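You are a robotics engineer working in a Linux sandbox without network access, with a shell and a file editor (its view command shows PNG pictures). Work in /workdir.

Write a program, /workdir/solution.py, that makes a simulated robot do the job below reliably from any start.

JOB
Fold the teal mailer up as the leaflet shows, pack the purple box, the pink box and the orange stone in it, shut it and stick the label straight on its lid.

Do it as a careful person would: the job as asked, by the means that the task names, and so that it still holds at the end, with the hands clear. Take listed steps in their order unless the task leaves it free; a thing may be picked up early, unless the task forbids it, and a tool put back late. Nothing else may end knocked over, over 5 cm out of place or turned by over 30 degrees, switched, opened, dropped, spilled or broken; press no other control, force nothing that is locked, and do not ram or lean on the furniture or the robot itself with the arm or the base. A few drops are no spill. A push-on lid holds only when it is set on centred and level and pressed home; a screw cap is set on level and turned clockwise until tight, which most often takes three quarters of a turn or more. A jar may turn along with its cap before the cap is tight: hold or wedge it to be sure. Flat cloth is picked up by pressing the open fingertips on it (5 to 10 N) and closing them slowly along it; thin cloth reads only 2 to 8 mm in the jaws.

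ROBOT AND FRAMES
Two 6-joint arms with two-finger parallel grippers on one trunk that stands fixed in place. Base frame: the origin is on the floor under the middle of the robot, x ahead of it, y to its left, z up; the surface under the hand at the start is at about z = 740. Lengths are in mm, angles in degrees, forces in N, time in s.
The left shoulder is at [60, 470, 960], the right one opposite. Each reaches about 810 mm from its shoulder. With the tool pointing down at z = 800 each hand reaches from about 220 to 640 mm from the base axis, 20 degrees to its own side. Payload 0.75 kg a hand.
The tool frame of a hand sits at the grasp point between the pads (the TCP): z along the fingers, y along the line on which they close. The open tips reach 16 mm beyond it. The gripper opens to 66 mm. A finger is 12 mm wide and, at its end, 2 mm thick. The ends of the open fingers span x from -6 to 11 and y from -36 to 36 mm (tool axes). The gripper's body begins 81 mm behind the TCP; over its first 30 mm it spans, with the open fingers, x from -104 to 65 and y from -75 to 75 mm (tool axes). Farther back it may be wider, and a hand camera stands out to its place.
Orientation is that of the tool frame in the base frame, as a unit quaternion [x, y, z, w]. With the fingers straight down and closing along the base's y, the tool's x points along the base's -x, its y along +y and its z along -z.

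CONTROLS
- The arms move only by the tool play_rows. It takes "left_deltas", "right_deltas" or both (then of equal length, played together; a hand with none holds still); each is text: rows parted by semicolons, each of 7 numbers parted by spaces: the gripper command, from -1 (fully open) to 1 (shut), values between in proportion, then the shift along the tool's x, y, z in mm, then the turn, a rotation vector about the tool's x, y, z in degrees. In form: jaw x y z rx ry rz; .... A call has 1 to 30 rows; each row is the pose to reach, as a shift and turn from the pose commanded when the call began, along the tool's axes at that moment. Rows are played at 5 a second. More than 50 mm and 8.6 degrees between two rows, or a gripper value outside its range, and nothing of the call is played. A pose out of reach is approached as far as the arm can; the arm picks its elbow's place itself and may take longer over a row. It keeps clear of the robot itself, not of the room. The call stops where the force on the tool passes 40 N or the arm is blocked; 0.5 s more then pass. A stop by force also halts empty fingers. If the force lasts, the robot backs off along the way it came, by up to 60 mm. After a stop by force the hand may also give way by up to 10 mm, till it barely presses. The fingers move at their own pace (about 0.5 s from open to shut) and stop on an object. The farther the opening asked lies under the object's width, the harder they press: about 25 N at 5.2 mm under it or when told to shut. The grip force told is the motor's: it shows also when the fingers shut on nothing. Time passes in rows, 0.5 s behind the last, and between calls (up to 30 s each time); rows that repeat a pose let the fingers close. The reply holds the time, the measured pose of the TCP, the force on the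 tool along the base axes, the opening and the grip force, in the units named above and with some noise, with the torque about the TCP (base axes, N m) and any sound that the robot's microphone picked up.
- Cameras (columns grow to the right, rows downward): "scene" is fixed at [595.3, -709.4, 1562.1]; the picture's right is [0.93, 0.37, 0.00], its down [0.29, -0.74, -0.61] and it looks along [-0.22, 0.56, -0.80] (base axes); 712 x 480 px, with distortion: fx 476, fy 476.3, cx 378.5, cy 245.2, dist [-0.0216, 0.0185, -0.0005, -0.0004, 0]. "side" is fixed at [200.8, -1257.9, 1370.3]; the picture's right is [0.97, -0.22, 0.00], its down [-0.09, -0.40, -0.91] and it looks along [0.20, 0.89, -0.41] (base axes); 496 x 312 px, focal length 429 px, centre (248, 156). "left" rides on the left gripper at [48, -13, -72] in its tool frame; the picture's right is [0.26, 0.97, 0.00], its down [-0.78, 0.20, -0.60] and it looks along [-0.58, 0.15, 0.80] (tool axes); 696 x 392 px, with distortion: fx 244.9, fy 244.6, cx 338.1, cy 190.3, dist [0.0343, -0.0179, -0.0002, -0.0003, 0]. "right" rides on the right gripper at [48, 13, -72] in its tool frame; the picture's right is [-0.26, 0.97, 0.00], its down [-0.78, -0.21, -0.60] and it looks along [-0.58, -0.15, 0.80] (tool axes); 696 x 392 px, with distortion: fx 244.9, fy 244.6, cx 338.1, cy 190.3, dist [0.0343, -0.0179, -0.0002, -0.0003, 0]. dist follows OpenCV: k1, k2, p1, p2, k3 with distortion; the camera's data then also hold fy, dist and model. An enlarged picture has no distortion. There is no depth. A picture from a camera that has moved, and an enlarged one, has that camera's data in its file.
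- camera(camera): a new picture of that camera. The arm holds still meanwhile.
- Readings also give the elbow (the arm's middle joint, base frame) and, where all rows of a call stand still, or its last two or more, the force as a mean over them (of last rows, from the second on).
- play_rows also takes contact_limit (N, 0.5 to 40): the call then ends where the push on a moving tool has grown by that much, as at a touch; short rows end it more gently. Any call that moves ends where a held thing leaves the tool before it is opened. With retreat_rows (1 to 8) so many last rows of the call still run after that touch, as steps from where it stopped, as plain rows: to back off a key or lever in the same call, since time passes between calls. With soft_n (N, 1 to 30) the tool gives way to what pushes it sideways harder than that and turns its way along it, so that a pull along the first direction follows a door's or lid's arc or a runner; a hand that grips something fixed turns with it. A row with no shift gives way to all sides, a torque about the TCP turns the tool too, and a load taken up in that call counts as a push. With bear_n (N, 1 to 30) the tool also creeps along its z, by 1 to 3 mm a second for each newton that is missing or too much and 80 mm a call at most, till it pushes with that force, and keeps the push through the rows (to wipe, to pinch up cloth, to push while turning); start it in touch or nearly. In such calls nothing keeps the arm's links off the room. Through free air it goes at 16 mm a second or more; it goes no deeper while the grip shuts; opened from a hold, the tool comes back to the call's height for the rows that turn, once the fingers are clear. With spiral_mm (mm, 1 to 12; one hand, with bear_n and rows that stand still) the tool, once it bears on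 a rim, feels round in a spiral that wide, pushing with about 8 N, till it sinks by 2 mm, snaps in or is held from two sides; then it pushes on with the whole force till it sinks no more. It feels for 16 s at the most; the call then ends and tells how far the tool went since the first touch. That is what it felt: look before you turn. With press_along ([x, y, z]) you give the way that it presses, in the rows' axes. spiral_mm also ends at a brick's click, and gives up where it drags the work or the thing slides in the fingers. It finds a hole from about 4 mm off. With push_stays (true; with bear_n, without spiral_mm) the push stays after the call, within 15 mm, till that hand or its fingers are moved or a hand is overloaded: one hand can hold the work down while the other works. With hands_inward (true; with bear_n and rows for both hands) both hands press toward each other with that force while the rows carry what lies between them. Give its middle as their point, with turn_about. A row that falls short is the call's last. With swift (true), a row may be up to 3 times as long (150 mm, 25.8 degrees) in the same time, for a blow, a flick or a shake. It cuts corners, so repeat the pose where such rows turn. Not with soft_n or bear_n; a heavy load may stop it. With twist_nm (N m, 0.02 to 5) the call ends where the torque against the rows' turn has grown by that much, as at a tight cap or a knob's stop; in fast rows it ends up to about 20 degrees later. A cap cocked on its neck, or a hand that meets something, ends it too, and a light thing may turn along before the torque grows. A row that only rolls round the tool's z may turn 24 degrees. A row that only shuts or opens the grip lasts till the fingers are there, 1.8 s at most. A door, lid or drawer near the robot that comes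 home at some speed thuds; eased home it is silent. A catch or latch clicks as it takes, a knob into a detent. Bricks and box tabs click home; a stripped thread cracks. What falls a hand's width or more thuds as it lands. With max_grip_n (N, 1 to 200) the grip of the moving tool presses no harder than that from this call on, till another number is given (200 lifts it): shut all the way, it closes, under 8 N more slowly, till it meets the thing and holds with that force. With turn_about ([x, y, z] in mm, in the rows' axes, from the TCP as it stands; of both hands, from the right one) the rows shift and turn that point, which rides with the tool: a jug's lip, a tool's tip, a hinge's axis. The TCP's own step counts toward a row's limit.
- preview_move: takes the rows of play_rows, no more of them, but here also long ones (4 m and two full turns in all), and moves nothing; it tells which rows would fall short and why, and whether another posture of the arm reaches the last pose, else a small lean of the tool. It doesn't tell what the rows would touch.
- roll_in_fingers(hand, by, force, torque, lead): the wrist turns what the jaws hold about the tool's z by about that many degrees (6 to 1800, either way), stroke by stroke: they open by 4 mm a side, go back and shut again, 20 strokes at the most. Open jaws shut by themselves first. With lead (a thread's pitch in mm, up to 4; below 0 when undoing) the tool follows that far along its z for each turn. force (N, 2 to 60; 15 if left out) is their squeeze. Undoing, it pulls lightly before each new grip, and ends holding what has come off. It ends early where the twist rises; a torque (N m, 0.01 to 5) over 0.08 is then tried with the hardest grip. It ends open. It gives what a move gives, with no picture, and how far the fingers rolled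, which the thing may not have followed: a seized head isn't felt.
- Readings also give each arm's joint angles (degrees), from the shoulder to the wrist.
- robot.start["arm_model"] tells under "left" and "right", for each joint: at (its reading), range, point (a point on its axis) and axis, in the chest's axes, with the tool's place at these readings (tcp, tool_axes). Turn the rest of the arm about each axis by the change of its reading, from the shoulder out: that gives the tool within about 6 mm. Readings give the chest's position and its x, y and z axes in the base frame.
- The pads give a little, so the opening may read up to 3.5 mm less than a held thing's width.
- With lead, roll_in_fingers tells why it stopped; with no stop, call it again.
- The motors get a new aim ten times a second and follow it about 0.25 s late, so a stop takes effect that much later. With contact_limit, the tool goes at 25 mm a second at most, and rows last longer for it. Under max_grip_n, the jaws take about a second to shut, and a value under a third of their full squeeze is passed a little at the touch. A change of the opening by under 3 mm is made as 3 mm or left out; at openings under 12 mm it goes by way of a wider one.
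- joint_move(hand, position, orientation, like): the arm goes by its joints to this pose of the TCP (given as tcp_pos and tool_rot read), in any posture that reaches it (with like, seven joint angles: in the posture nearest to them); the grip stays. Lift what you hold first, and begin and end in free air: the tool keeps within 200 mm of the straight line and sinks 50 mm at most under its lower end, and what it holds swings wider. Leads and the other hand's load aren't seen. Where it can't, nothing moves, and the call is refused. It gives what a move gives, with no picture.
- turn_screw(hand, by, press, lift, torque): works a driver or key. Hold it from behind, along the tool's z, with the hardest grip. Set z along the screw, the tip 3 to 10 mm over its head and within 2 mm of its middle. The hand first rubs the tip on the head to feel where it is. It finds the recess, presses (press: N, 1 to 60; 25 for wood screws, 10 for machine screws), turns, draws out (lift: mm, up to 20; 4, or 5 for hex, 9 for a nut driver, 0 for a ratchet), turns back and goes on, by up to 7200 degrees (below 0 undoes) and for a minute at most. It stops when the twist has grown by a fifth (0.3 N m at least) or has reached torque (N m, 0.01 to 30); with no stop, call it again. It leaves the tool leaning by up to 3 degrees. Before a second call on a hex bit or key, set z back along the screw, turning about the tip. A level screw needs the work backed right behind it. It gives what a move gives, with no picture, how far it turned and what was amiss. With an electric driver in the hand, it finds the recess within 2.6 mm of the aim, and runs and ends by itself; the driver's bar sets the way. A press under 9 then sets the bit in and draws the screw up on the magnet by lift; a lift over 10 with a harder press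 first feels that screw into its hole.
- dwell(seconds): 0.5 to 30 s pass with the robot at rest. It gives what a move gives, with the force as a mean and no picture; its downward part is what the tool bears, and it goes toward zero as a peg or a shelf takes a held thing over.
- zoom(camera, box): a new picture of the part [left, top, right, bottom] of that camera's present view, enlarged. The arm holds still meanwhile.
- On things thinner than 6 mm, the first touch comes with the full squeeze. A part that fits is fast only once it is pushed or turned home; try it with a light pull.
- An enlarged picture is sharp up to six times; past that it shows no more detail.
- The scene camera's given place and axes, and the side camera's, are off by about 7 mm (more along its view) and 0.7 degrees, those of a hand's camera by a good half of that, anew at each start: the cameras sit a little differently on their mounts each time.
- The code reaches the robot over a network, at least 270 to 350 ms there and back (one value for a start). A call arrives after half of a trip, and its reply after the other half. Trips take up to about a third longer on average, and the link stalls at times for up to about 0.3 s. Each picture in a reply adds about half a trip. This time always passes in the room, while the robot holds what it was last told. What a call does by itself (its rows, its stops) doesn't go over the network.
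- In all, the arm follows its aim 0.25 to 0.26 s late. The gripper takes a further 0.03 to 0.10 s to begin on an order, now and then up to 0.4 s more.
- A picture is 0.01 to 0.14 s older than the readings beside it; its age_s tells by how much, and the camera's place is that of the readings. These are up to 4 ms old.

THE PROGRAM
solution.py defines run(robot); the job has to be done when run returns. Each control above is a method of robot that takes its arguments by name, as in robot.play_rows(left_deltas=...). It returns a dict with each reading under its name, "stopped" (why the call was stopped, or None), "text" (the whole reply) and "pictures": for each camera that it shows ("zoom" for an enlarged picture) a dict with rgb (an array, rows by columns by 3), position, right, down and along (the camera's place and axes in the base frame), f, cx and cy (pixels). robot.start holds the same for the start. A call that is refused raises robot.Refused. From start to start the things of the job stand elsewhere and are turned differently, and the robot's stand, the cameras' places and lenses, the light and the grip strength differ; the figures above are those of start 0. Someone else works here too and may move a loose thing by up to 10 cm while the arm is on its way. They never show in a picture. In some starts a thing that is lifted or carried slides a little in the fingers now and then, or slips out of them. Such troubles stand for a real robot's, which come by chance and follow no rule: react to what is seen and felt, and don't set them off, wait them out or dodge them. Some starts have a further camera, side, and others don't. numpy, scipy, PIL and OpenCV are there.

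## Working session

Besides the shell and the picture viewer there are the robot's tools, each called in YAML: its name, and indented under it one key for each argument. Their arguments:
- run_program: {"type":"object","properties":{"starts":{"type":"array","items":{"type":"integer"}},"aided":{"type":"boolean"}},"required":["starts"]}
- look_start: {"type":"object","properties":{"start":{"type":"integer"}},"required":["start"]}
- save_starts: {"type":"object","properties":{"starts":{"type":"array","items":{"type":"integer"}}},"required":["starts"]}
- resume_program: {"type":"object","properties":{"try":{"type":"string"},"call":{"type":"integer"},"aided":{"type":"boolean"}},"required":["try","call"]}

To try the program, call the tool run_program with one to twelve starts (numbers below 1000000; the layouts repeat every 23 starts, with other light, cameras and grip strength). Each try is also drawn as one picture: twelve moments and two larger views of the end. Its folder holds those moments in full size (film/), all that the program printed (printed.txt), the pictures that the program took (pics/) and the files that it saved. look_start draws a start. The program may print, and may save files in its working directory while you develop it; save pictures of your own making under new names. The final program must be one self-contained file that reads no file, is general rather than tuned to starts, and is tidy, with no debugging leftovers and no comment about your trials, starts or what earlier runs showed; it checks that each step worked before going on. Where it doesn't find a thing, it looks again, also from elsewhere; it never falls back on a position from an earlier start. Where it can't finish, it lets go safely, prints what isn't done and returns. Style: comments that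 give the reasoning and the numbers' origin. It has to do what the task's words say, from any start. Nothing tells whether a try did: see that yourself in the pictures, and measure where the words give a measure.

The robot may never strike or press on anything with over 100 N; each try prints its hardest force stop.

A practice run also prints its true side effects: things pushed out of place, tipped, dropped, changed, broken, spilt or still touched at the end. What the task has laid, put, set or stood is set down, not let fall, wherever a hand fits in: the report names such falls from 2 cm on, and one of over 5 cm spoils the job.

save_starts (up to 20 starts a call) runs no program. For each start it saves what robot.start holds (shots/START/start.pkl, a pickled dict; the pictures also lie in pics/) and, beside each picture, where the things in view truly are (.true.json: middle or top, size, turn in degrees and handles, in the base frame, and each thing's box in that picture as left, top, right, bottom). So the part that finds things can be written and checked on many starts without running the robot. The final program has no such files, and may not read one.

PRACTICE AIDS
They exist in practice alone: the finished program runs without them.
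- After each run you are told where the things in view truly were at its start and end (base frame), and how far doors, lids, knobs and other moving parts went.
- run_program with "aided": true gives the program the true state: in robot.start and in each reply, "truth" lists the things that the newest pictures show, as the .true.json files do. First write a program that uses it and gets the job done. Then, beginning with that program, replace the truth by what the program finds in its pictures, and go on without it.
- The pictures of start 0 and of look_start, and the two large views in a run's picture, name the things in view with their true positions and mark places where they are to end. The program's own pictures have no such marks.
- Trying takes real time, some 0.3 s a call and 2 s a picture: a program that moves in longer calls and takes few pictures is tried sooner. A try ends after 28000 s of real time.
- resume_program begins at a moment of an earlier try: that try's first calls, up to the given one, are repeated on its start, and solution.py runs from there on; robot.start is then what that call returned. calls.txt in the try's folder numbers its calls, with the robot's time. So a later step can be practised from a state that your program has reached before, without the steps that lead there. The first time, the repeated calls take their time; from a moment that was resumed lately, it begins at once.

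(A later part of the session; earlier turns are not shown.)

```bash
cd /workdir; cat src/g_carry.py src/k_job.py src/d_shape.py
```

```text
# ---------------------------------------------------------------- holding and moving the mailer

TAG_OF = {"left": "L", "right": "R"}
PIVOT = vec(0, 55, 0)        # the middle of the flat blank


def carried(station, name, before, after):
    """The station of a hand that holds this panel, once the mailer has moved or folded."""
    (R, t), (Q, u) = before.frames()[name], after.frames()[name]
    return u + Q @ R.T @ (station[0] - t), Q @ R.T @ station[1], SHUT


def pinch_ways(mailer, name):
    """Ways to take an upright panel from above, 18 mm under its top edge, with the pads in its plane."""
    Q = mailer.frames()[name][0]
    normal, down = Q[:, 2], -Q @ PANELS[name][2]
    spots = [(x, -92) for x in (-60, -28, 28, 60)] if name == "front" else [(TAGS[name[-1]] * 122, 80)]
    for spot, slant, roll in itertools.product(spots, (0, -15, 15, -30, 30), (0, 180)):
        station = (mailer.on(name, *spot), turned(normal * slant) @ tool_axes(down, normal) @ about_z(roll), jaw_for(40))
        yield abs(slant) / 8, [backed(station, 55), station]


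def wall_ways(mailer, tag):
    """Ways to take a finished side wall from above."""
    s = TAGS[tag]
    for along, slant, roll in itertools.product((-10, -25), (16, 8, 24), (0, 180)):
        station = (mailer.at(s * 90, along, 36), leaning(s * mailer.axes[:, 0], 0, s * slant, roll), jaw_for(40))
        yield abs(slant - 16) / 4 + abs(along) / 10, [backed(station, 55), station]


def handles(mailer):
    """What the mailer can be pulled along by: the panels that the hand touches there, and the ways to take hold."""
    if mailer.angles["lid"] > 45:
        return []
    walls = [(side_panels(tag), wall_ways(mailer, tag)) for tag in mailer.locked()]
    return walls or [([name], pinch_ways(mailer, name)) for name in ("front", "back ear L", "back ear R") if mailer.angles[name] > 55]


def routes(start, goal):
    """Ways to slide the mailer, shortest first: straight, or by way of a spot where it turns. Yields the mailer at every 15 mm."""
    first, last, turn = start.at(*PIVOT)[:2], goal.at(*PIVOT)[:2], wrap(goal.yaw - start.yaw)
    found = []
    for swing in (turn, turn - 360 * np.sign(turn)):
        found.append([(*first, 0), (*last, swing)])
        for x, y, early, late in itertools.product(range(380, 540, 30), range(-120, 300, 30), (0, 0.3), (1, 0.7)):
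            found.append([(*first, 0), (x, y, early * swing), (x, y, late * swing), (*last, swing)])

    def lengths(corners):
        return np.linalg.norm(np.diff(corners, axis=0) * (1, 1, 3), axis=1)      # a degree moves the blank's rim by some 3 mm

    for corners in sorted(found, key=lambda corners: lengths(corners).sum()):
        marks = np.r_[0, np.cumsum(lengths(corners) + 1e-6)]
        places = np.column_stack([np.interp(np.linspace(0, marks[-1], int(marks[-1] / 15) + 2), marks, c) for c in np.transpose(corners)])
        yield [start.copy(x=x - dx, y=y - dy, yaw=start.yaw + swing) for x, y, swing in places for dx, dy, _ in [about_z(start.yaw + swing) @ PIVOT]]


class Mover(Porter):
    def take_hold(self, side, above, station, thickest=6):
        """Pinch card. One layer reads about 2 mm in the jaws, a finished side wall 9."""
        self.travel(side, above)
        self.go(side, [station], step=15, settle=True)
        self.go(side, [station[:2] + (SHUT,)] * 4, max_grip_n=200)
        if not 1.0 < self.arms[side].opening < thickest:
            raise Trouble(f"the {side} hand has not got hold of the card")

    def bear_down(self, side, force):
        """The arms give 4 mm for each newton sideways, so a hand holds the mailer by pressing it on the table."""
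        arm = self.arms[side]
        self.go(side, [arm.pushing(arm.tip() + (arm.jaw,), -force * UP)], step=5, free=False)

    def let_go(self, side, distance=55, opening=40):
        station = self.arms[side].tip() + (SHUT,)
        self.go(side, [station] + [backed(station, 0, jaw_for(opening))] * 2 + [backed(station, distance, jaw_for(opening))], step=20)

    def press(self, side, stations, force=-15 * UP):
        above, station = stations
        self.travel(side, above)
        self.go(side, [raised(station, 8)])
        self.go(side, [station, self.arms[side].pushing(station, force)], step=4, free=False)

    def lift_off(self, side):
        tip, R = self.arms[side].tip()
        self.go(side, [(tip, R), (tip + UP * 80, R)], free=False)

    def leeway(self, mailer):
        """How far the mailer stays from what must not be moved, and from tipping off the table."""
        points = card_points(mailer)
        fixed = [thing.solid.distance(points).min() for name, thing in self.things.items() if name not in GOODS]
        return min(plate_distance(points), self.on_table(mailer.at(0, 30, 0)) - 50, *fixed)

    def route(self, goal):
        ends = min(self.leeway(self.mailer), self.leeway(goal)) - 3
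        for wanted in (min(25, ends), min(10, ends)):
            for route in routes(self.mailer, goal):
                if all(self.leeway(mailer) > wanted for mailer in some(route, 7) + route):
                    return route
        raise Trouble("there is no room to move the mailer")

    def plan_leg(self, side, route):
        """The hold with which this hand gets the mailer farthest along the route."""
        start, ways = route[0], []
        for touched, holds in handles(start):
            for cost, (above, grip) in self.rank(side, holds, self.around(side, [*touched, *GOODS], others=[]), 20):
                path = [(mailer.at(*start.local(grip[0])), about_z(mailer.yaw - start.yaw) @ grip[1], SHUT) for mailer in route[1:]]
                ways += [(cost + 8 * (len(path) - end) + 30 * (end < len(path)), [above, grip] + path[:end]) for end in range(1, len(path) + 1)]
        cost, stations = self.best(side, ways, self.around(side, [*PANELS, *GOODS], others=[]))
        return cost, side, stations

    def carry(self, goal):
        """Slide the mailer to the goal, changing hands as often as the wrists need."""
        for _ in range(6):
            route = self.route(goal)
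            _, side, stations = cheapest(self.plan_leg(side, route) for side in SIDES)
            if stations is None:
                raise Trouble("the hands get no hold of the mailer")
            self.clear(np.vstack([card_points(mailer) for mailer in route]))
            above, grip, *path = stations
            self.approach(side, stations)
            self.take_hold(side, above, grip, 12)
            self.go(side, [raised(station[:2], 6) for station in [grip] + path] + path[-1:], step=15, turn=5, free=False)
            self.mailer = route[len(path)]
            self.let_go(side)
            self.locate()
            if np.hypot(goal.x - self.mailer.x, goal.y - self.mailer.y) + 3 * abs(wrap(goal.yaw - self.mailer.yaw)) < 20:
                return
        raise Trouble("the mailer does not get to where it is wanted")

    def better_place(self, plan, cost):
        """A place where the plan costs so much less than here that the move is worth it, or None."""
        places = []
        for x, y, yaw in itertools.product((355, 380, 405, 430), range(-90, 240, 30), (-78, -90, -102)):
            place = self.mailer.copy(x=x, y=y, yaw=yaw)
            leeway = self.leeway(place)
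            if leeway > 10 and self.on_table(card_points(place, ["floor"])) > 5:
                # Off the middle, the farther arm reaches best when the lid is turned a little its way.
                places.append((abs(x - WORKPLACE.x) / 5 + abs(y - WORKPLACE.y) / 12 + abs(yaw + 90 + y / 15) / 1.2 + max(0, 60 - leeway) / 3, place))
        found = []
        for prior, place in sorted(places, key=lambda p: p[0]):
            total = prior + plan(place)[0]
            if np.isfinite(total):
                found.append((total, place))
            if len(found) >= 8:
                break
        total, place = cheapest(found)[:2]
        return place if total + 15 < cost else None

    def staged(self, plan, purpose, easy=1000):
        """A plan's outcome, less its cost. Unless it is easy where the mailer lies, the mailer is first slid to a better place."""
        found = plan(self.mailer)
        goal = self.better_place(plan, found[0]) if found[0] > easy and handles(self.mailer) else None
        if goal:
            self.carry(goal)
            found = plan(self.mailer)
        if np.isinf(found[0]):
            raise Trouble(f"the hands have no room to {purpose}")
        return found[1:]


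# ---------------------------------------------------------------- the job

class Job(Labeller):
    def plan_finish(self, mailer):
        """The cost of all the work on the lid and the label."""
        total = 0
        for side in ("right", "left"):
            total += self.plan_wing(mailer, side)[0] if total < np.inf else 0
            mailer = mailer.folded({"wing " + TAG_OF[side]: 92})
        for plan, shape in ((lambda m: self.plan_lid(m, flap_ways), {}), (lambda m: self.plan_lid(m, shut_ways), {"flap": 52}),
                            (self.plan_label, CLOSED)):
            total += plan(mailer.folded(shape))[0] if total < np.inf else 0
        return total,

    def place_tray(self):
        """Best is a place that suits the rest of the job too, so that the packed box need not be moved again."""
        def plan(mailer):
            cost = self.plan_packing(mailer)
            return cost + (min(self.plan_finish(mailer)[0], 220) if cost < np.inf else 0),

        self.staged(plan, "pack the box", 200)

    def steps(self):
        """What is done, how, and which creases have to be measured anew if it goes wrong."""
        steps = [("finding the things", self.survey, None),
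                 ("folding up a first ear", self.make_handle, ["back ear L", "back ear R"])]
        steps += [(f"folding the {name}", partial(self.crease, name), [name])
                  for name in ("back ear L", "back ear R", "front", "front ear L", "front ear R", "outer L", "outer R")]
        steps += [("fetching the goods", self.fetch, []),
                  ("raising the walls and rolling the sides", self.build_tray, ["back", "front", *branch("outer L"), *branch("outer R")]),
                  ("placing the tray", self.place_tray, [])]
        steps += [(f"packing the {name}", partial(self.pack, name), []) for name in BERTHS]
        steps += [("placing the packed tray", partial(self.staged, self.plan_finish, "finish the box", 190), [])]
        steps += [(f"folding the lid's {side} wing", partial(self.fold_wing, side), ["wing " + TAG_OF[side]]) for side in ("right", "left")]
        return steps + [("folding the flap", self.fold_flap, ["flap"]), ("shutting the lid", self.shut, ["lid", "flap"]),
                        ("laying the label on the lid", self.lay_label, []), ("pressing the label on", self.smooth, [])]

    def withdraw(self):
        """Set down what is carried, let go, and take both hands up and aside."""
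        for side, arm in self.arms.items():
            tip, R = arm.tip()
            try:
                if self.load and arm.jaw == SHUT and arm.opening > 10:
                    self.go(side, [(vec(*tip[:2], TABLE + 6), R)], step=10, free=False, contact_limit=12)
            except Trouble:
                pass         # it has touched down
        self.load = None
        for side, arm in self.arms.items():
            here = arm.tip() + (jaw_for(arm.opening + 20 * (arm.opening > 1)),)
            try:
                if here[0][2] < TABLE + 230:
                    self.go(side, [here] * 3 + [backed(here, 50), raised(backed(here, 50), 30)], step=12, free=False, max_grip_n=200)
            except Trouble:
                pass         # it is as far back as it reaches
        if self.mailer and not self.mailer.locked():
            self.mailer = self.mailer.folded({name: min(self.mailer.angles[name], rest) for name, rest in (("back", 46), ("front", 72))})
        for side in SIDES:
            try:
                self.park(side)
            except Trouble:
                pass         # it stays where it was stopped

    def attempt(self, words, step, creases):
        """Do a step, trying again as often as bad luck can explain. Returns whether it has worked."""
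        for count in range(8):
            try:
                if count and creases is not None:
                    self.locate(*creases)
                step()
                return True
            except (Trouble, self.robot.Refused) as trouble:
                print(f"While {words}: {trouble}.")
                self.withdraw()
        return False


def run(robot):
    job = Job(robot)
    steps = job.steps()
    for k, step in enumerate(steps):
        if not job.attempt(*step):
            print("Not done:", "; ".join(words for words, _, _ in steps[k:]) + ".")
            return
    job.withdraw()
    print("The mailer is folded, packed, shut and labelled.")


# ---------------------------------------------------------------- keeping the hands clear

class Solid:
    """A convex body, given as rings of four corners each."""

    def __init__(self, rings):
        rings = np.array(rings, float)
        self.planes = np.unique(ConvexHull(rings.reshape(-1, 3)).equations.round(4), axis=0)
        edges = [(r[k], r[k - 1]) for r in rings for k in range(4)] + [(a[k], b[k]) for a, b in zip(rings, rings[1:]) for k in range(4)]
        self.points = np.unique(np.vstack([np.linspace(a, b, int(np.linalg.norm(b - a) / 22) + 2) for a, b in edges]).round(2), axis=0)

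    def distance(self, points):
        return (points @ self.planes[:, :3].T + self.planes[:, 3]).max(1)


def block(middle, axes, size):
    return Solid([[middle + axes @ (vec(a, b, c) * size / 2) for a, b in ((-1, -1), (1, -1), (1, 1), (-1, 1))] for c in (-1, 1)])


class Thing:
    """A block that stands level: its middle, the heading of its first side, and its size."""

    def __init__(self, middle, yaw, size):
        self.middle, self.yaw, self.size = np.array(middle, float), yaw, np.array(size, float)
        self.axes = about_z(yaw)
        self.solid = block(self.middle, self.axes, self.size)

    def gap(self, points):
        """How near the points come, seen from above."""
        return (np.abs((points - self.middle) @ self.axes) - self.size / 2)[:, :2].max(1).min()


def hand_part(*sections):
    """From rectangular sections: depth behind the fingertips, x from, x to, y from, y to."""
    return Solid([[(x0, y0, -d), (x1, y0, -d), (x1, y1, -d), (x0, y1, -d)] for d, x0, x1, y0, y1 in sections])


# Measured on pictures of the gripper; the origin is the point between the fingertips' ends.
FINGER = hand_part((0, -4.8, 4.9, 0, 2.2), (30, -16, 14, 0, 14), (65, -28, 28, 0, 25), (90, -28, 28, 0, 25))
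PALM = (hand_part((88, -32, 28, -75, 75), (125, -32, 28, -75, 75)),       # rail
        hand_part((125, -37, 33, -35, 35), (245, -37, 33, -35, 35)),      # motor and wrist
        hand_part((86, 28, 64, -26, 26), (122, 28, 64, -26, 26)),         # the camera in use
        hand_part((100, -114, -32, -26, 26), (165, -114, -32, -26, 26)))  # the stalk opposite
PALM_POINTS = np.vstack([part.points for part in PALM])


def hand_points(station):
    """Points on the palm and on the fingers of a hand at this station."""
    tip, R, jaw = station
    finger = FINGER.points + (0, 16.5 * (1 - jaw), 0)
    return PALM_POINTS @ R.T + tip, np.vstack([finger, finger * (1, -1, 1)]) @ R.T + tip


def hand_distance(station, points, fingers=True):
    """How near the points come to the hand, or to its palm alone."""
    tip, R, jaw = station
    local = (points - tip) @ R
    local = local[(np.abs(local - (-25, 0, -120)) < (140, 125, 175)).all(1)]
    if not len(local):
        return 50.0
    parts = [part.distance(local).min() for part in PALM]
    if fingers:
        parts.append(FINGER.distance(np.c_[local[:, 0], np.abs(local[:, 1]) - 16.5 * (1 - jaw), local[:, 2]]).min())
    return min(parts)


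def hands_apart(a, b):
    """The gap between two hands at these stations, less 4 mm as their shapes are only sampled."""
    return min(hand_distance(a, np.vstack(hand_points(b))), hand_distance(b, np.vstack(hand_points(a)))) - 4


def plate_distance(points):
    """The plate that carries the arms ends at x = 175 and is 833 high."""
    return np.maximum(points[:, 0] - 175, points[:, 2] - 833).min()


# The robot refuses poses in which one of these balls (x, y, z from the fingertips, radius) would meet a plate
# 10 mm shorter and 4 mm lower. Fitted to the answers of preview_move, to within 6 mm.
BALLS = np.array([(0, s * y, z, r) for y, z, r in ((34, -17, 25), (35, -63, 44), (54, -105, 41)) for s in (1, -1)]
                 + [(50, 0, -120, 39), (-102, 15, -130, 26), (-102, -15, -130, 26)], float)


def plate_room(tip, R):
    beyond = (BALLS[:, :3] @ R.T + tip)[:, ::2] - (165, 829)
    return (np.linalg.norm(np.maximum(beyond, 0), axis=1) - BALLS[:, 3]).min()


class Surroundings:
    """What a hand has to keep clear of: the table, the robot's own plate, things, card that stands up, the other hand."""

    def __init__(self, things, mailers, touched=(), others=(), load=None):
        self.things, self.others, self.load = things, others, load
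        card = np.unique(np.vstack([card_points(m, [name for name in PANELS if name not in touched or name == "floor"]) for m in mailers]).round(1), axis=0)
        self.points = np.vstack([card[card[:, 2] > TABLE + 8]] + [thing.points for thing in things])

    def clearance(self, station):
        palm, fingers = hand_points(station)
        hand = np.vstack([palm, fingers])
        gaps = [palm[:, 2].min() - TABLE - CARD, plate_distance(hand), plate_room(*station[:2]), hand_distance(station, self.points)]
        gaps += [thing.distance(hand).min() for thing in self.things]
        gaps += [hands_apart(station, other) for other in self.others]
        if self.load:
            tip, R = station[:2]
            gaps += [self.load.distance((self.points - tip) @ R).min(), plate_distance(self.load.points @ R.T + tip)]
            gaps += [thing.distance(self.load.points @ R.T + tip).min() for thing in self.things]
        return min(gaps)


def some(stations, count=5):
    """The station of approach, and a few of the rest from the first to the last."""
    return stations[:1] + [stations[k] for k in np.unique(np.linspace(1, len(stations) - 1, count).round().astype(int)) if len(stations) > 1]


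def cheapest(plans):
    """Of plans that begin with their cost."""
    return min(plans, key=lambda plan: plan[0], default=(np.inf, None, None, None))


def leaning(out, lean, slant=0.0, roll=0.0):
    """Tool axes: the fingers down and closing along out, the wrist leaning towards out, then slanted round it."""
    return turned(out * slant) @ tool_axes(-UP * cosd(lean) - out * sind(lean), out) @ about_z(roll)


def low_corner(R, width=2.2):
    """How far a fingertip's lowest corner lies under its middle."""
    return 5 * abs(R[2, 0]) + width * abs(R[2, 1])


def backed(station, distance, jaw=None):
    """The station drawn back along the fingers."""
    return station[0] - distance * station[1][:, 2], station[1], station[2] if jaw is None else jaw


def raised(station, height):
    return (station[0] + UP * height,) + tuple(station[1:])


class Hands(Rig):
    """The robot, choosing among ways to hold its hands and finding paths between them.

    A station is the place of the fingertips, the tool's axes and the jaw. A way is a cost and a list of stations."""

    def __init__(self, robot):
        super().__init__(robot)
        self.mailer = None
        self.things = {}         # what else stands on the table, by name

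    def station(self, side):
        return self.arms[side].aim() + (self.arms[side].jaw,)

    def around(self, side, touched=(), mailers=None, others=None):
        others = [self.station(other_side(side))] if others is None else others
        things = [thing.solid for name, thing in self.things.items() if name not in touched]
        return Surroundings(things, mailers or [self.mailer or Mailer(400, 0, -90)], touched, others, self.load)

    def rank(self, side, ways, around, count=1, wanted=20):
        """The cheapest ways, once tight reach and a clearance of less than wanted (mm) are charged for."""
        arm, reached, found = self.arms[side], [], []
        for cost, stations in ways:
            q, room = arm.postures(stations)
            # Between stations that are near each other the hand goes straight, so no joint may swing round.
            near = np.linalg.norm(np.diff([s[0] for s in stations], axis=0), axis=1) < 90
            if room.min() > 0 and np.abs(np.diff(q, axis=0))[near].max(initial=0) < 100:
                cost += 50 * sum(np.abs(q - stop).max(1).min() < 8 for stop in arm.stops)
                reached.append((cost + max(0, 30 - room.min()) ** 2 / 30 + np.abs(q[:, 5]).max() / 60, len(reached), stations, q))
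        for cost, _, stations, q in sorted(reached):
            if len(found) >= count and cost >= found[count - 1][0]:
                break
            gap = wanted
            for station, angles in zip(some(stations), some(list(q))):
                if gap > 3:
                    # The robot shuns its plate by its own readings, which are a little off.
                    tcp, R = arm.chain(angles)[:2]
                    gap = min(gap, around.clearance(station), plate_room(tcp + R @ TIP, R) - 3)
            if gap > 3:
                found = sorted(found + [(cost + (wanted - gap) ** 2 / 6, stations)], key=lambda f: f[0])
        return found[:count]

    def best(self, side, ways, around, wanted=20):
        return (self.rank(side, ways, around, 1, wanted) or [(np.inf, None)])[0]

    def choose(self, side, ways, around, purpose):
        stations = self.best(side, ways, around)[1]
        if stations is None:
            raise Trouble(f"the {side} hand has no room to {purpose}")
        return stations

    def either(self, ways, touched, mailer=None, wanted=20):
        """The cost, the hand and the stations of the cheapest way that either hand has alone."""
        ways = list(ways)
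        plans = {side: self.best(side, ways, self.around(side, touched, [mailer or self.mailer], []), wanted) for side in SIDES}
        return cheapest((cost, side, stations) for side, (cost, stations) in plans.items())

    def pair(self, side, ways, touched, helps, held, mailers):
        """The cost, the hand and its stations, and the other hand's, which stays at the end of its way to help.

        Loose goods are left out of account, as they can be put aside."""
        works = self.rank(side, ways, self.around(side, [*touched, *GOODS], mailers[:1], []), 20)
        holds = self.rank(other_side(side), helps, self.around(other_side(side), [*held, *GOODS], mailers, []), 300) if works else []
        found = (np.inf, side, None, None)
        for (cost, work), (more, hold) in itertools.product(works, holds):
            gap = 20
            for a, b in itertools.product(some(work)[::-1], hold[::-1]) if cost + more < found[0] else ():
                gap = min(gap, hands_apart(a, b))
                if gap <= 3:
                    break
            else:
                found = cheapest([found, (cost + more + (20 - gap) ** 2 / 6, side, work, hold)])
        return found

    def travel(self, side, goal, settle=False):
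        """Go from one free place to another by the joints, over whatever stands between."""
        arm, around, start = self.arms[side], self.around(side), self.station(side)
        enough = min(25, around.clearance(start) - 2, around.clearance(goal) - 2)
        paths = []
        for height in (0, 40, 80, 130, 190, 250):
            ends = []
            for tip, R, jaw in (start, goal):
                above = [(tip + UP * height + unit((arm.points[1] - tip) * (1, 1, 0)) * back, R, jaw) for back in range(0, height + 1, 20)]
                ends.append(above[np.argmax(np.minimum(arm.postures(above)[1], 3))])
            q = arm.postures([start] + ends + [goal])[0]
            rows = []
            for a, b, jaw in zip(q, q[1:], (start[2], goal[2], goal[2])):
                count = int(np.ceil(np.abs((b - a) / (3, 3, 4, 7, 6, 7)).max() + 1e-6))
                rows += [(a + (b - a) * f, jaw) for f in np.arange(1, count + 1) / count]
            poses = [arm.true_pose(q, way=np.zeros(6)) + (jaw,) for q, jaw in rows[::2]]
            paths.append((min(around.clearance((tcp + R @ TIP, R, jaw)) for tcp, R, jaw in poses), rows))
            if paths[-1][0] >= enough:
                break
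        rows = max(paths, key=lambda path: path[0])[1]
        rows[-1] = (arm.posture(*goal[:2], rows[-1][0])[0], goal[2])
        self.play(side, rows, settle)

    def rest(self, side):
        """The hand's station beside the work, high and out of the way."""
        return vec(300, 400 * self.arms[side].sign, 1000), tool_axes(-UP, vec(0, 1, 0)), OPEN

    def park(self, side):
        if np.linalg.norm(self.station(side)[0] - self.rest(side)[0]) > 5:
            self.travel(side, self.rest(side))

    def approach(self, side, stations):
        """Bring a hand to the first of its stations, after sending the other aside if that one is near any."""
        other = self.station(other_side(side))
        if min(np.linalg.norm(other[0] - s[0]) for s in stations) < 330:
            self.park(other_side(side))
        self.travel(side, stations[0])
```

```bash
cd /workdir; cat src/e_survey.py; sed -n 1,175p src/z_dev.py
```

```text
# ---------------------------------------------------------------- getting to know the scene

def finger_mask(arm, view):
    """Where a hand's fingers may show in its picture, with 12 pixels to spare for the camera's seat."""
    mask, finger = np.zeros(view.card.shape, np.uint8), FINGER.points + (0, arm.opening / 2, 0)
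    for s in (1, -1):
        pixels = view.project(finger * (1, s, 1) + TIP, arm.lens, arm.lens_axes)
        cv2.fillConvexPoly(mask, cv2.convexHull(np.clip(pixels, -3000, 3000).astype(np.int32)), 1)
    return cv2.dilate(mask, np.ones((25, 25), np.uint8)) > 0


class Surveyor(Hands):
    def __init__(self, robot):
        super().__init__(robot)
        self.white = {}          # how grey looks to each hand camera
        self.table = None        # its near right and far left corner

    def look(self, camera):
        view = View(self.call("camera", camera=camera)["pictures"][camera], self.white.get(camera, 1.0))
        if camera in SIDES:
            arm = self.arms[camera]
            view.readings = camera, arm.q.copy(), arm.way.copy()
            view.p, view.R = arm.camera_pose(arm.q)
            view.fingers = finger_mask(arm, view)
        return view

    def peer_ways(self, side, target, distance, slant):
        """Ways to look at a spot from so many degrees off the vertical. It shows in the part of the picture that the open fingers leave free."""
        arm = self.arms[side]
        out = unit((target - arm.points[0]) * (1, 1, 0))
        for lean, roll, more in itertools.product((-10, 0, 15, 30, 45), range(-180, 180, 20), (0, 60, 120)):
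            R = tool_axes(out * sind(lean) - UP * cosd(lean), cross(UP, out)) @ about_z(roll)
            sight = R @ arm.lens_axes @ vec(0, -sind(15), cosd(15))
            cost = abs(np.degrees(np.arccos(-sight[2])) - slant) / 2 + slant * abs(roll) / 400 + more / 6
            yield cost, [(target - (distance + more) * sight + R @ (TIP - arm.lens), R, OPEN)]

    def peer(self, side, target, distance, slant=0):
        self.travel(side, *self.choose(side, self.peer_ways(side, target, distance, slant), self.around(side), "look"))
        return self.look(side)

    def overlook(self, distance):
        """Pictures of the whole table from above."""
        views = []
        for side in SIDES:
            self.park(other_side(side))
            views += [self.peer(side, vec(x, y * self.arms[side].sign, TABLE), distance) for x, y in ((350, 420), (520, 370), (520, 130), (330, 130))]
        self.park(side)
        return views

    def take_stock(self, views):
        """Note where the things stand. Returns the names of those that these views do not show."""
        for side in SIDES:
            own = [view for view in views if view.readings[0] == side]
            for view in own:
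                view.p, view.R = self.arms[side].camera_pose(view.readings[1], way=view.readings[2])
            self.white[side] = grey_of(own, self.mailer)
            for view in own:
                view.balance(self.white[side])
        self.table = find_table(views, self.mailer)
        found = {name: find_goods(views, name, self.table) for name in GOODS}
        found["label"] = max((find_label(view, self.table) for view in views), key=lambda f: f[1])
        found["leaflet"] = find_leaflet(views)
        self.things.update({name: thing for name, (thing, score) in found.items() if score > FOUND})
        if "label" in self.things:
            self.things["feeder"] = feeder_of(self.things["label"])
        return [name for name in (*GOODS, "label") if name not in self.things]

    def calibrate_arm(self, side, sightings, seats):
        """Look at the flat blank from postures like those of the work, and fit the arm's errors to what is seen."""
        arm, views, misfit = self.arms[side], [], []
        middle = self.mailer.at(0, 20, 0)
        out = unit((middle - arm.points[0]) * (1, 1, 0))
        across = cross(UP, out) * arm.sign
        # How far short of the blank's middle and how high the fingertips are, their lean out and across, and their roll.
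        for short, height, lean, slant, roll in ((90, 230, 5, 0, 0), (60, 150, 15, -20, 40), (60, 110, 35, -25, 0), (20, 110, 35, 25, 10),
                                                 (50, 120, 10, 30, -50), (40, 100, 25, 0, -100), (100, 90, 0, 0, 50)):
            R = tool_axes(out * np.tan(np.radians(lean)) + across * np.tan(np.radians(slant)) - UP, cross(UP, out)) @ about_z(arm.sign * roll)
            ways = [(abs(more), [(middle - out * (short + more) + UP * height, R, OPEN)]) for more in range(-60, 200, 20)]
            stations = self.best(side, ways, self.around(side), 40)[1]
            if stations:
                self.travel(side, stations[0])
                views.append(self.look(side))
                self.sight(arm, views[-1], sightings)
                if len(views) >= 3:
                    seats[side] = camera_seat(arm, views)
                self.mailer, misfit = calibrate(self.arms, self.mailer, sightings, seats)
        self.park(side)
        # The error model explains sightings of a blank that lay still to about one sigma.
        if sum(s.side == side for s in sightings) < max(5, len(views) - 1) or max(misfit) > 3:
            raise Trouble(f"the {side} hand's pictures of the blank do not agree")

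    def sight(self, arm, view, sightings):
        """Work out from the flat blank's outline where this picture was taken."""
        wide = sum(s.side == arm.side for s in sightings) < 3
        tries = [self.mailer] + ([find_blank([view])[0]] if wide else [])
        fits = [(fit_mailer(m, [view], {}, (12, 4), (40, 28, 20, 14, 8, 5, 3, 3) if wide else (20, 14, 8, 5, 3, 3)), m) for m in tries]
        (_, poses, fit), placed = max(fits, key=lambda f: f[0][2]["good"])
        if fit["good"] >= 60 and fit["share"] > 0.6:
            sightings.append(Sighting(arm, placed, poses[0], fit["information"]))

    def survey(self):
        """Find everything roughly, so as to keep clear of it; calibrate the arms on the blank; then find it exactly."""
        for side in SIDES:
            self.anchor(side)
        views = self.overlook(480)
        self.mailer = find_blank(views)[0]
        self.take_stock(views)
        sightings, seats = [], {}
        for side in SIDES:
            self.calibrate_arm(side, sightings, seats)
        self.things = {}
        missing = self.take_stock(views)
        for distance in (400, 540):
            missing = missing and self.take_stock(self.overlook(distance))
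        if missing:
            raise Trouble(f"the {missing[0]} is nowhere to be seen")

    def locate(self, *creases, sides=SIDES):
        """Find the mailer again with these hands' cameras. Any angle is allowed for the named creases."""
        for distance, slant in ((340, 45), (380, 25), (460, 0)):
            views = [self.peer(side, self.mailer.at(0, 30, 30), distance, slant) for side in sides]
            for mailer in (self.mailer, None):
                mailer, fit = match_mailer(mailer or search_mailer(self.mailer, views), views, creases)
                if fit["share"] > 0.6 and fit["good"] > 50:
                    self.mailer = mailer
                    return
        raise Trouble("the mailer is not to be seen in the shape that it should have")


# ---------------------------------------------------------------- development only
import pickle, os, sys, time, traceback
np.set_printoptions(precision=1, suppress=True, linewidth=220)
LOG = open('log.txt', 'a', buffering=1)
def log(*a): print(*a, file=LOG)
TN={'front':'front wall','back':'back wall','lid':'lid','flap':'tuck flap'}
for t,w in (('L','left'),('R','right')):
    TN.update({f'front ear {t}':f'{w} front ear',f'back ear {t}':f'{w} back ear',f'outer {t}':f'{w} outer wall',f'top {t}':f'{w} wall top',f'inner {t}':f'{w} inner wall',f'wing {t}':f'{w} lid wing'})
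SHORT={k:''.join(w[0] for w in k.split()) if ' ' in k else k[:2] for k in TN}
WATCH=set(); TRACE=set(); PREVIEW=set()
def hook(cls,name):
    def deco(f):
        old=getattr(cls,name) if isinstance(cls,type) else globals()[name]
        new=lambda *a,**k: f(old,*a,**k)
        if isinstance(cls,type): setattr(cls,name,new)
        else: globals()[name]=new
    return deco
@hook(Rig,'call')
def _(old,J,name,**k):
    if name=='play_rows' and PREVIEW&{f.name for f in traceback.extract_stack()}:
        p=J.robot.preview_move(**{a:b for a,b in k.items() if 'deltas' in a}); J.n+=1; log('  preview',J.n,p['text'][:400])
    r=old(J,name,**k); J.n=getattr(J,'n',0)+1
    if 'out of reach' in r['text']: log('  reach:',r['text'][:300],{s:(a.q.round(),a.q_aim.round()) for s,a in J.arms.items()})
    if r.get('stopped') or r.get('heard') or 'out of reach' in r['text']: log('  !',J.n,r.get('stopped'),r.get('heard'),'reach'*('out of reach' in r['text']))
    if 'truth' in r:
        J.truth=getattr(J,'truth',{})
        for t in r['truth']: J.truth[t['name'].replace('teal mailer ','')]=dict(t,n=J.n)
    return r
def keep(v): return dict({k:getattr(v,k) for k in ('p','R','f','centre','dist','readings')},png=cv2.imencode('.png',v.rgb)[1],white=getattr(v,'white',1.0))
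@hook(View,'balance')
def _(old,v,w): v.white=w; old(v,w)
def dump(J,tag,**k):
    if 'DRY' in globals(): return
    os.makedirs('v',exist_ok=True); pickle.dump(dict(_pack(k),truth=getattr(J,'truth',None),n=J.n),open(f'v/{J.n:04d}_{tag}.pkl','wb'))
def _pack(v):
    if isinstance(v,View): return keep(v)
    if type(v).__name__ in globals() and isinstance(globals()[type(v).__name__],type) and type(v).__module__==_pack.__module__: return ('__obj',type(v).__name__,_pack(v.__dict__))
    if isinstance(v,dict): return {k:_pack(x) for k,x in v.items()}
    if type(v) in (list,tuple): return type(v)(_pack(x) for x in v)
    return v
def START0(): return dict(pickle.load(open('/workdir/shots/22/start.pkl','rb')))
def _unpack(v):
    if type(v) is tuple and len(v)==3 and isinstance(v[0],str) and v[0]=='__obj':
        o=globals()[v[1]].__new__(globals()[v[1]]); o.__dict__.update(_unpack(v[2])); return o
    if isinstance(v,dict) and 'png' in v:
        w=View(dict(rgb=cv2.imdecode(v['png'],1),position=v['p'],right=v['R'][:,0],down=v['R'][:,1],along=v['R'][:,2],f=v['f'][0],fy=v['f'][1],cx=v['centre'][0]+.5,cy=v['centre'][1]+.5,dist=v['dist']),v['white']); w.readings=v['readings']; w.fingers=w.readings and finger_mask(Arm(w.readings[0],START0()),w); return w
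    if isinstance(v,dict): return {k:_unpack(x) for k,x in v.items()}
    if type(v) in (list,tuple): return type(v)(_unpack(x) for x in v)
    return v
def save(J,name):
    pickle.dump(_pack({k:v for k,v in J.__dict__.items() if k not in ('robot','reply')}),open(f'ck_{name}.pkl','wb'))
def restore(robot,path):
    J=Job(robot); fresh=J.arms; J.__dict__.update(_unpack(pickle.load(open('/workdir/runs/'+path,'rb'))))
    for s,a in J.arms.items(): a.__dict__.update({k:v for k,v in fresh[s].__dict__.items() if k not in a.__dict__})
    return J
def pose(m): return f'({m.x:.0f},{m.y:.0f},{m.yaw:.0f})'
def shape(J):
    T=getattr(J,'truth',{}); out=[]
    for k,a in J.mailer.angles.items():
        t=T.get(TN[k]); t=t['now'] if t and 'now' in t and t['n']>=J.n-6 else None
        if abs(a-J.__dict__.setdefault('told',{}).get(k,0))>3 or (t is not None and abs(t-a)>4): out.append(f"{SHORT[k]}{a:.0f}"+(f"/{t:.0f}" if t is not None else '')); J.told[k]=a
    return ' '.join(out)
def off(J):
    t=getattr(J,'truth',{}).get('teal mailer')
    return f"e({J.mailer.x-t['centre'][0]:.1f},{J.mailer.y-t['centre'][1]:.1f},{wrap(J.mailer.yaw-t['yaw']):.1f})" if t else ''
def snap(J,tag='',centre=None,size=200):
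    if 'DRY' in globals(): return
    if not hasattr(J,'scene0'): w=View(J.call('camera',camera='scene')['pictures']['scene']); J.scene0=(w.p,w.R,w.f,w.centre)
    p,R,f,c=J.scene0; q=((J.mailer.at(0,20,50) if centre is None else centre)-p)@R; u=q[:2]/q[2]*f+c; h=size*f[0]/q[2]
    reply=J.reply; r=J.call('zoom',camera='scene',box=[int(v) for v in (max(0,u[0]-h),max(0,u[1]-h*.7),min(712,u[0]+h),min(480,u[1]+h*.7))]); J.reply=reply
    os.makedirs('s',exist_ok=True); cv2.imwrite(f's/{J.n:04d}_{tag}.png',np.asarray(r['pictures']['zoom']['rgb'])[...,::-1])
def note(J,side,tag):
    a=J.arms[side]; t,R=a.tip(); m=J.mailer
    A,B=sorted((m.local(t+s*R[:,1]*a.opening/2) for s in (1,-1)),key=lambda p:-np.hypot(*p[:2]))
    log('   ',J.n,tag,side[0],'A',A,'B',B,'lag',m.axes.T@(t-a.aim()[0]),'F',(m.axes.T@a.force).round(),'o',a.opening,J.reply.get(side+'_gripper_force'))
SPLIT=set()
def true_tray(J):
    t=getattr(J,'truth',{}).get('teal mailer')
    return f"tray{J.mailer.local(vec(*t['centre'])).round()}{wrap(t['yaw']-J.mailer.yaw):.1f}" if t and t['n']==J.n else ''
@hook(Rig,'go')
def _(old,J,side,stations,*a,**k):
    fr=sys._getframe(2); name=fr.f_code.co_name; tag=f'{name}{fr.f_lineno-fr.f_code.co_firstlineno}'
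    for part in [[s] for s in stations] if tag in SPLIT else [stations]:
        try: old(J,side,part,*a,**k)
        finally:
            if name in WATCH or name in TRACE: note(J,side,tag)
        if name in WATCH: snap(J,tag); T=getattr(J,"truth",{}); log("        ",true_tray(J),*[f"{SHORT[k]}{T[v]['now']:.0f}" for k,v in TN.items() if v in T and T[v]['n']==J.n and abs(T[v].get('now',0))>3])
FITS=[]; PLAYS=[]
@hook(Rig,'play')
def _(old,J,side,path,settle=False,from_reading=False,free=True,**k):
    a=J.arms[side]; rec=dict(side=side,free=free,fr=from_reading,q0=a.q.copy(),aim0=a.q_aim.copy(),cmd0=a.q_command.copy(),path=np.array([p[0] for p in path]),extra=a.extra_lead.copy(),load=bool(J.load))
    old(J,side,path,False,from_reading,free,**k)
    if 'DRY' not in globals():
        PLAYS.append(dict(rec,n=J.n,q=a.q.copy(),aim=a.q_aim.copy(),cmd=a.q_command.copy(),lag=a.tip()[0]-a.aim()[0],force=a.force,settle=settle,error=a.error.copy(),way=a.way.copy()))
        if len(PLAYS)%10==0: pickle.dump(PLAYS,open('plays.pkl','wb'))
    if settle and np.linalg.norm(a.tip()[0]-a.aim()[0])>1.2: J.play(side,path[-1:],from_reading=True)
@hook(None,'fit_mailer')
def _(old,m,views,loose,*a):
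    r=old(m,views,loose,*a)
    if loose: FITS.append((m,views,r[2]['good'],r[2]['share']))
    return r
@hook(Surveyor,'locate')
def _(old,J,*creases,**k):
    FITS.clear(); before=J.mailer
    try: old(J,*creases,**k)
    finally:
        if FITS:
            log('   ',J.n,'loc',pose(J.mailer),f'd{np.hypot(before.x-J.mailer.x,before.y-J.mailer.y):.0f}',off(J),' '.join(f'{g}:{s:.2f}' for _,_,g,s in FITS if s>=max(f[3] for f in FITS)-1e-9 or (g,s)==FITS[0][2:]),shape(J))
            dump(J,'loc',before=before,after=J.mailer,views=FITS[0][1],creases=creases)
@hook(Surveyor,'take_stock')
def _(old,J,views):
    r=old(J,views); T=getattr(J,'truth',{}); dump(J,'stock',views=views,mailer=J.mailer)
    log('   ',J.n,'stock',pose(J.mailer),off(J),np.array(J.table).ravel().round(),r,*[f"{n[:4]}{(t.middle-T[n]['centre'])[:2].round()}" if n in T else f'{n[:4]}{t.middle[:2].round()}' for n,t in J.things.items() if n!='feeder']); return r
@hook(Porter,'recognise')
def _(old,J,view,name):
    before=J.things[name]; r=old(J,view,name); t=getattr(J,'truth',{}).get(name); th=J.things[name]; dump(J,'rec',view=view,name=name,before=before)
    if 'DRY' not in globals(): log('   ',J.n,'rec',name,r and round(r),t and ((th.middle-t['centre']).round(1),round(wrap(th.yaw-t['yaw']-90*('stone' in name),180),1)))
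    return r
@hook(Porter,'shift')
def _(old,J,name,berth): log('   ',J.n,'shift',name,J.things[name].middle[:2].round(),'->',berth.middle[:2].round()); old(J,name,berth)
@hook(Porter,'shove')
def _(old,J,name): log('   ',J.n,'shove',name); old(J,name)
@hook(Mover,'carry')
def _(old,J,goal): log('   ',J.n,'carry',pose(J.mailer),'->',pose(goal)); old(J,goal)
@hook(Mover,'take_hold')
def _(old,J,side,*a):
    try: old(J,side,*a)
    finally:
        if 'take_hold' in TRACE or sys._getframe(2).f_code.co_name=='carry': log('   ',J.n,'hold',side,J.mailer.local(J.arms[side].tip()[0]).round(),J.arms[side].opening)
@hook(Mover,'staged')
def _(old,J,plan,purpose,*a):
    costs=[]
    def p(m):
        r=plan(m)
        if m is J.mailer: costs.append(f'{r[0]:.0f}'+(r[1][0] if len(r)>1 and isinstance(r[1],str) else ''))
        return r
    try: return old(J,p,purpose,*a)
    finally: log('   ',J.n,'plan',purpose,*costs)
@hook(None,'find_stuck_label')
def _(old,view,m):
    th,sc=old(view,m); t=getattr(JOB,'truth',{}).get('label'); log('   ',JOB.n,'stuck',m.local(th.middle),round(wrap(th.yaw-m.yaw),1),round(sc,2),pose(m),true_tray(JOB),t and (m.local(vec(*t['centre'])).round(),round(wrap(t['yaw']-m.yaw),1))); dump(JOB,'stuck',views=[view],mailer=m); return th,sc
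@hook(Labeller,'spot_label')
def _(old,J):
    before=J.things['label']; old(J); t=getattr(J,'truth',{}).get('label'); th=J.things['label']
    log('   ',J.n,'label',(th.middle-before.middle).round(),t and ((th.middle-t['centre']).round(1),round(wrap(th.yaw-t['yaw']),1)))
@hook(Job,'withdraw')
def _(old,J):
    e=sys.exc_info()[1]
    if e:
        log('  TROUBLE',J.n,e,[f.name for f in traceback.extract_tb(e.__traceback__) if f.name not in ('_','<lambda>','attempt')]); snap(J,'trouble'); J.troubles=getattr(J,'troubles',0)+1
        if J.troubles>=MOST: raise Enough
    old(J)
class Enough(Exception): pass
MOST=99
def dev(robot,start=None,until=99,most=99,watch='',trace=''):
    """start: 'NNN_startN/K' resumes at step K"""
    global JOB,MOST; MOST=most; WATCH.update(watch.split()); TRACE.update(trace.split())
    first=int(start.split('/')[1]) if start else 0
    J=JOB=restore(robot,start.replace('/','/ck_')+'.pkl') if start else Job(robot); J.n=getattr(J,'n',0); J.troubles=0
    if start and 'DRY' not in globals():
        for s,a in J.arms.items(): a.take(robot.start)
    try:
        for k,step in list(enumerate(J.steps()))[first:until]:
            save(J,k); log(f'STEP {k} @{J.n} {step[0]} t={J.reply.get("t",0):.0f} cpu={time.process_time():.0f}')
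            if not J.attempt(*step): log('GAVE UP'); return J
        save(J,k+1); log(f'END {k+1} @{J.n}'); J.withdraw()
    except Enough: pass
    except Exception as e: log('CRASH Error',repr(e),[f'{f.name}:{f.lineno}' for f in traceback.extract_tb(e.__traceback__)][-7:],traceback.extract_tb(e.__traceback__)[-1].line)
    return J
@hook(Folder,'brace')
def _(old,J,side,*a): old(J,side,*a); J.holder=side; save(J,'r'); log(f'BRACED @{J.n} {side}')
@hook(Folder,'bend_back')
def _(old,J): old(J); save(J,'b'); log(f'BENT @{J.n}')
```

```bash
cd /workdir; cat common.py | head -80; cat dryall.sh; cat drysum.py; ls
```

```text
import pickle,sys,glob,os,subprocess,time
_cwd=os.getcwd(); os.chdir('/tmp')
exec(compile(''.join(open(f).read() for f in sorted(glob.glob('/workdir/src/[a-z]_*.py'))),'sol','exec')); os.chdir(_cwd); LOG=sys.stdout; DRY=True
T=pickle.load(open('/workdir/truths.pkl','rb'))
def load(f): return _unpack(pickle.load(open(f,'rb')))
def sheet(ims,cols,w=None):
    ims=[np.nan_to_num(i).clip(0,255).astype(np.uint8) for i in ims]; ims=[np.dstack([i]*3) if i.ndim==2 else i for i in ims]
    h0,w0=ims[0].shape[:2]; w=w or w0; h=h0*w//w0
    ims=[cv2.resize(i,(w,h),interpolation=cv2.INTER_AREA) for i in ims]; ims+=[ims[0]*0]*(-len(ims)%cols)
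    cv2.imwrite('/workdir/m.png',np.vstack([np.hstack(ims[k:k+cols]) for k in range(0,len(ims),cols)])[...,::-1])
def drawn(v,m):
    im=v.rgb.copy()
    for n,(R,t) in m.frames().items(): cv2.polylines(im,[np.round(np.clip(v.project(np.c_[PANELS[n][3],np.zeros(len(PANELS[n][3]))]@R.T+t),-2000,2000)*8).astype(np.int32)],True,(255,0,0),1,cv2.LINE_AA,3)
    return im
class Still:
    Refused=RuntimeError; start=pickle.load(open('/workdir/shots/22/start.pkl','rb'))
def ideal():
    J=Job(Still()); J.table=(vec(190,-600),vec(800,500))
    for s,a in J.arms.items():
        a.q=a.q_aim=a.posture(*J.rest(s)[:2],a.postures([J.rest(s)])[0][0])[0]
    return J
def fmt(v): return f"{'--' if np.isinf(v) else int(v):>4}"
ROOMS=pickle.load(open('/workdir/rooms2.pkl','rb'))
def layout(L):
    J=ideal(); t=T[L]; m=t['teal mailer']; J.mailer=Mailer(*m['centre'][:2],m['yaw']); mid,near,far=ROOMS[L]; J.table=(vec(*near),vec(800,far))
    J.things={n:Thing(t[n]['centre'],t[n]['yaw']+90*('stone' in n),s) for n,s in GOODS.items()}
    l=J.things['label']=Thing((*t['label']['centre'][:2],FEED-3),t['label']['yaw'],(*LABEL,8)); J.things['feeder']=feeder_of(l)
    foot=vec(mid[0]-88,mid[1],TABLE); lf=Thing((*mid,872),-90,(426,200,265))
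    lf.solid=Solid([[foot+lf.axes@vec(*c,z) for c in oblong(213,y,188)] for y,z in ((-12,0),(122,268))]); J.things['leaflet']=lf
    return J
def plan_view(J,extra=(),k=0.6):
    im=np.full((int(750*k),int(1300*k),3),255,np.uint8); P=lambda p: np.round(np.c_[(600-p[:,1])*k,(880-p[:,0])*k]).astype(np.int32)
    n,f=J.table; cv2.polylines(im,[P(np.array([n,(n[0],f[1]),f,(f[0],n[1])]))],True,(150,150,150))
    for nm,t in J.things.items(): cv2.polylines(im,[cv2.convexHull(P(t.solid.points))],True,(255,120,0) if nm in GOODS else (0,0,0),2)
    for m in [J.mailer,*extra]:
        for nm,(R,t) in m.frames().items(): cv2.polylines(im,[P(np.c_[PANELS[nm][3],np.zeros(len(PANELS[nm][3]))]@R.T+t)],True,(0,150,150) if m is J.mailer else (0,0,255))
    return im
#!/bin/bash
mkdir -p /workdir/d; cd /workdir; printf '%s\n' "$@" | xargs -P2 -I{} sh -c 'OMP_NUM_THREADS=1 OPENBLAS_NUM_THREADS=1 python3 dry.py {} > d/{}.txt 2>&1'
import sys,re
for L in sys.argv[1:]:
    t=open(f'/workdir/d/{L}.txt').read().split('\n'); out=[]
    for l in t:
        w=l.split()
        if not w: continue
        if w[0]=='STEP': k=w[1]; cpu=w[-1]
        elif w[0]=='END': out.append('END '+cpu)
        elif len(w)>1 and w[1]=='carry': out.append(f'[{k}]'+w[4])
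        elif len(w)>1 and w[1]=='hold': out.append(w[2][0].upper())
        elif len(w)>1 and w[1]=='shift' and int(k)<12: out.append(w[2]+'>'+l.split('->')[1].replace(' ','').replace('.',',',1).replace('.',''))
        elif len(w)>1 and w[1]=='shove': out.append('shove-'+w[2])
        elif len(w)>1 and w[1]=='plan':
            c=re.sub('[lr]$','',w[-1])
            if k=='1' and w[2]=='lift': out.append(''.join(x[0] for x in w[4:-1])+':'+c)
            elif c=='inf' or float(c)>{'10':80,'11':215,'15':160}.get(k,45): out.append(f'!{k}:{c}')
        elif w[0]=='TROUBLE' or 'Error' in l: out.append(f'\n    [{k}] '+l.strip()[:200])
    print(L,' '.join(out))
L
R
S
a.txt
b.txt
build.py
common.py
d
dev
dry.py
dryall.sh
drysum.py
ed.py
lay.py
m.png
mont.py
off.py
pics
rooms.pkl
rooms2.pkl
runs
shots
solution.py
src
src_old1
start0
t.py
t1.py
t10.py
t11.py
t12.py
t13.py
t14.py
t15.py
t16.py
t2.py
t3.py
t30.py
t4.py
t40.py
t41.py
t42.py
t43.py
t44.py
t45.py
t5.py
t50.py
t51.py
t52.py
t53.py
t6.py
t7.py
t8.py
t9.py
truths.pkl
x.py
x2.py
```

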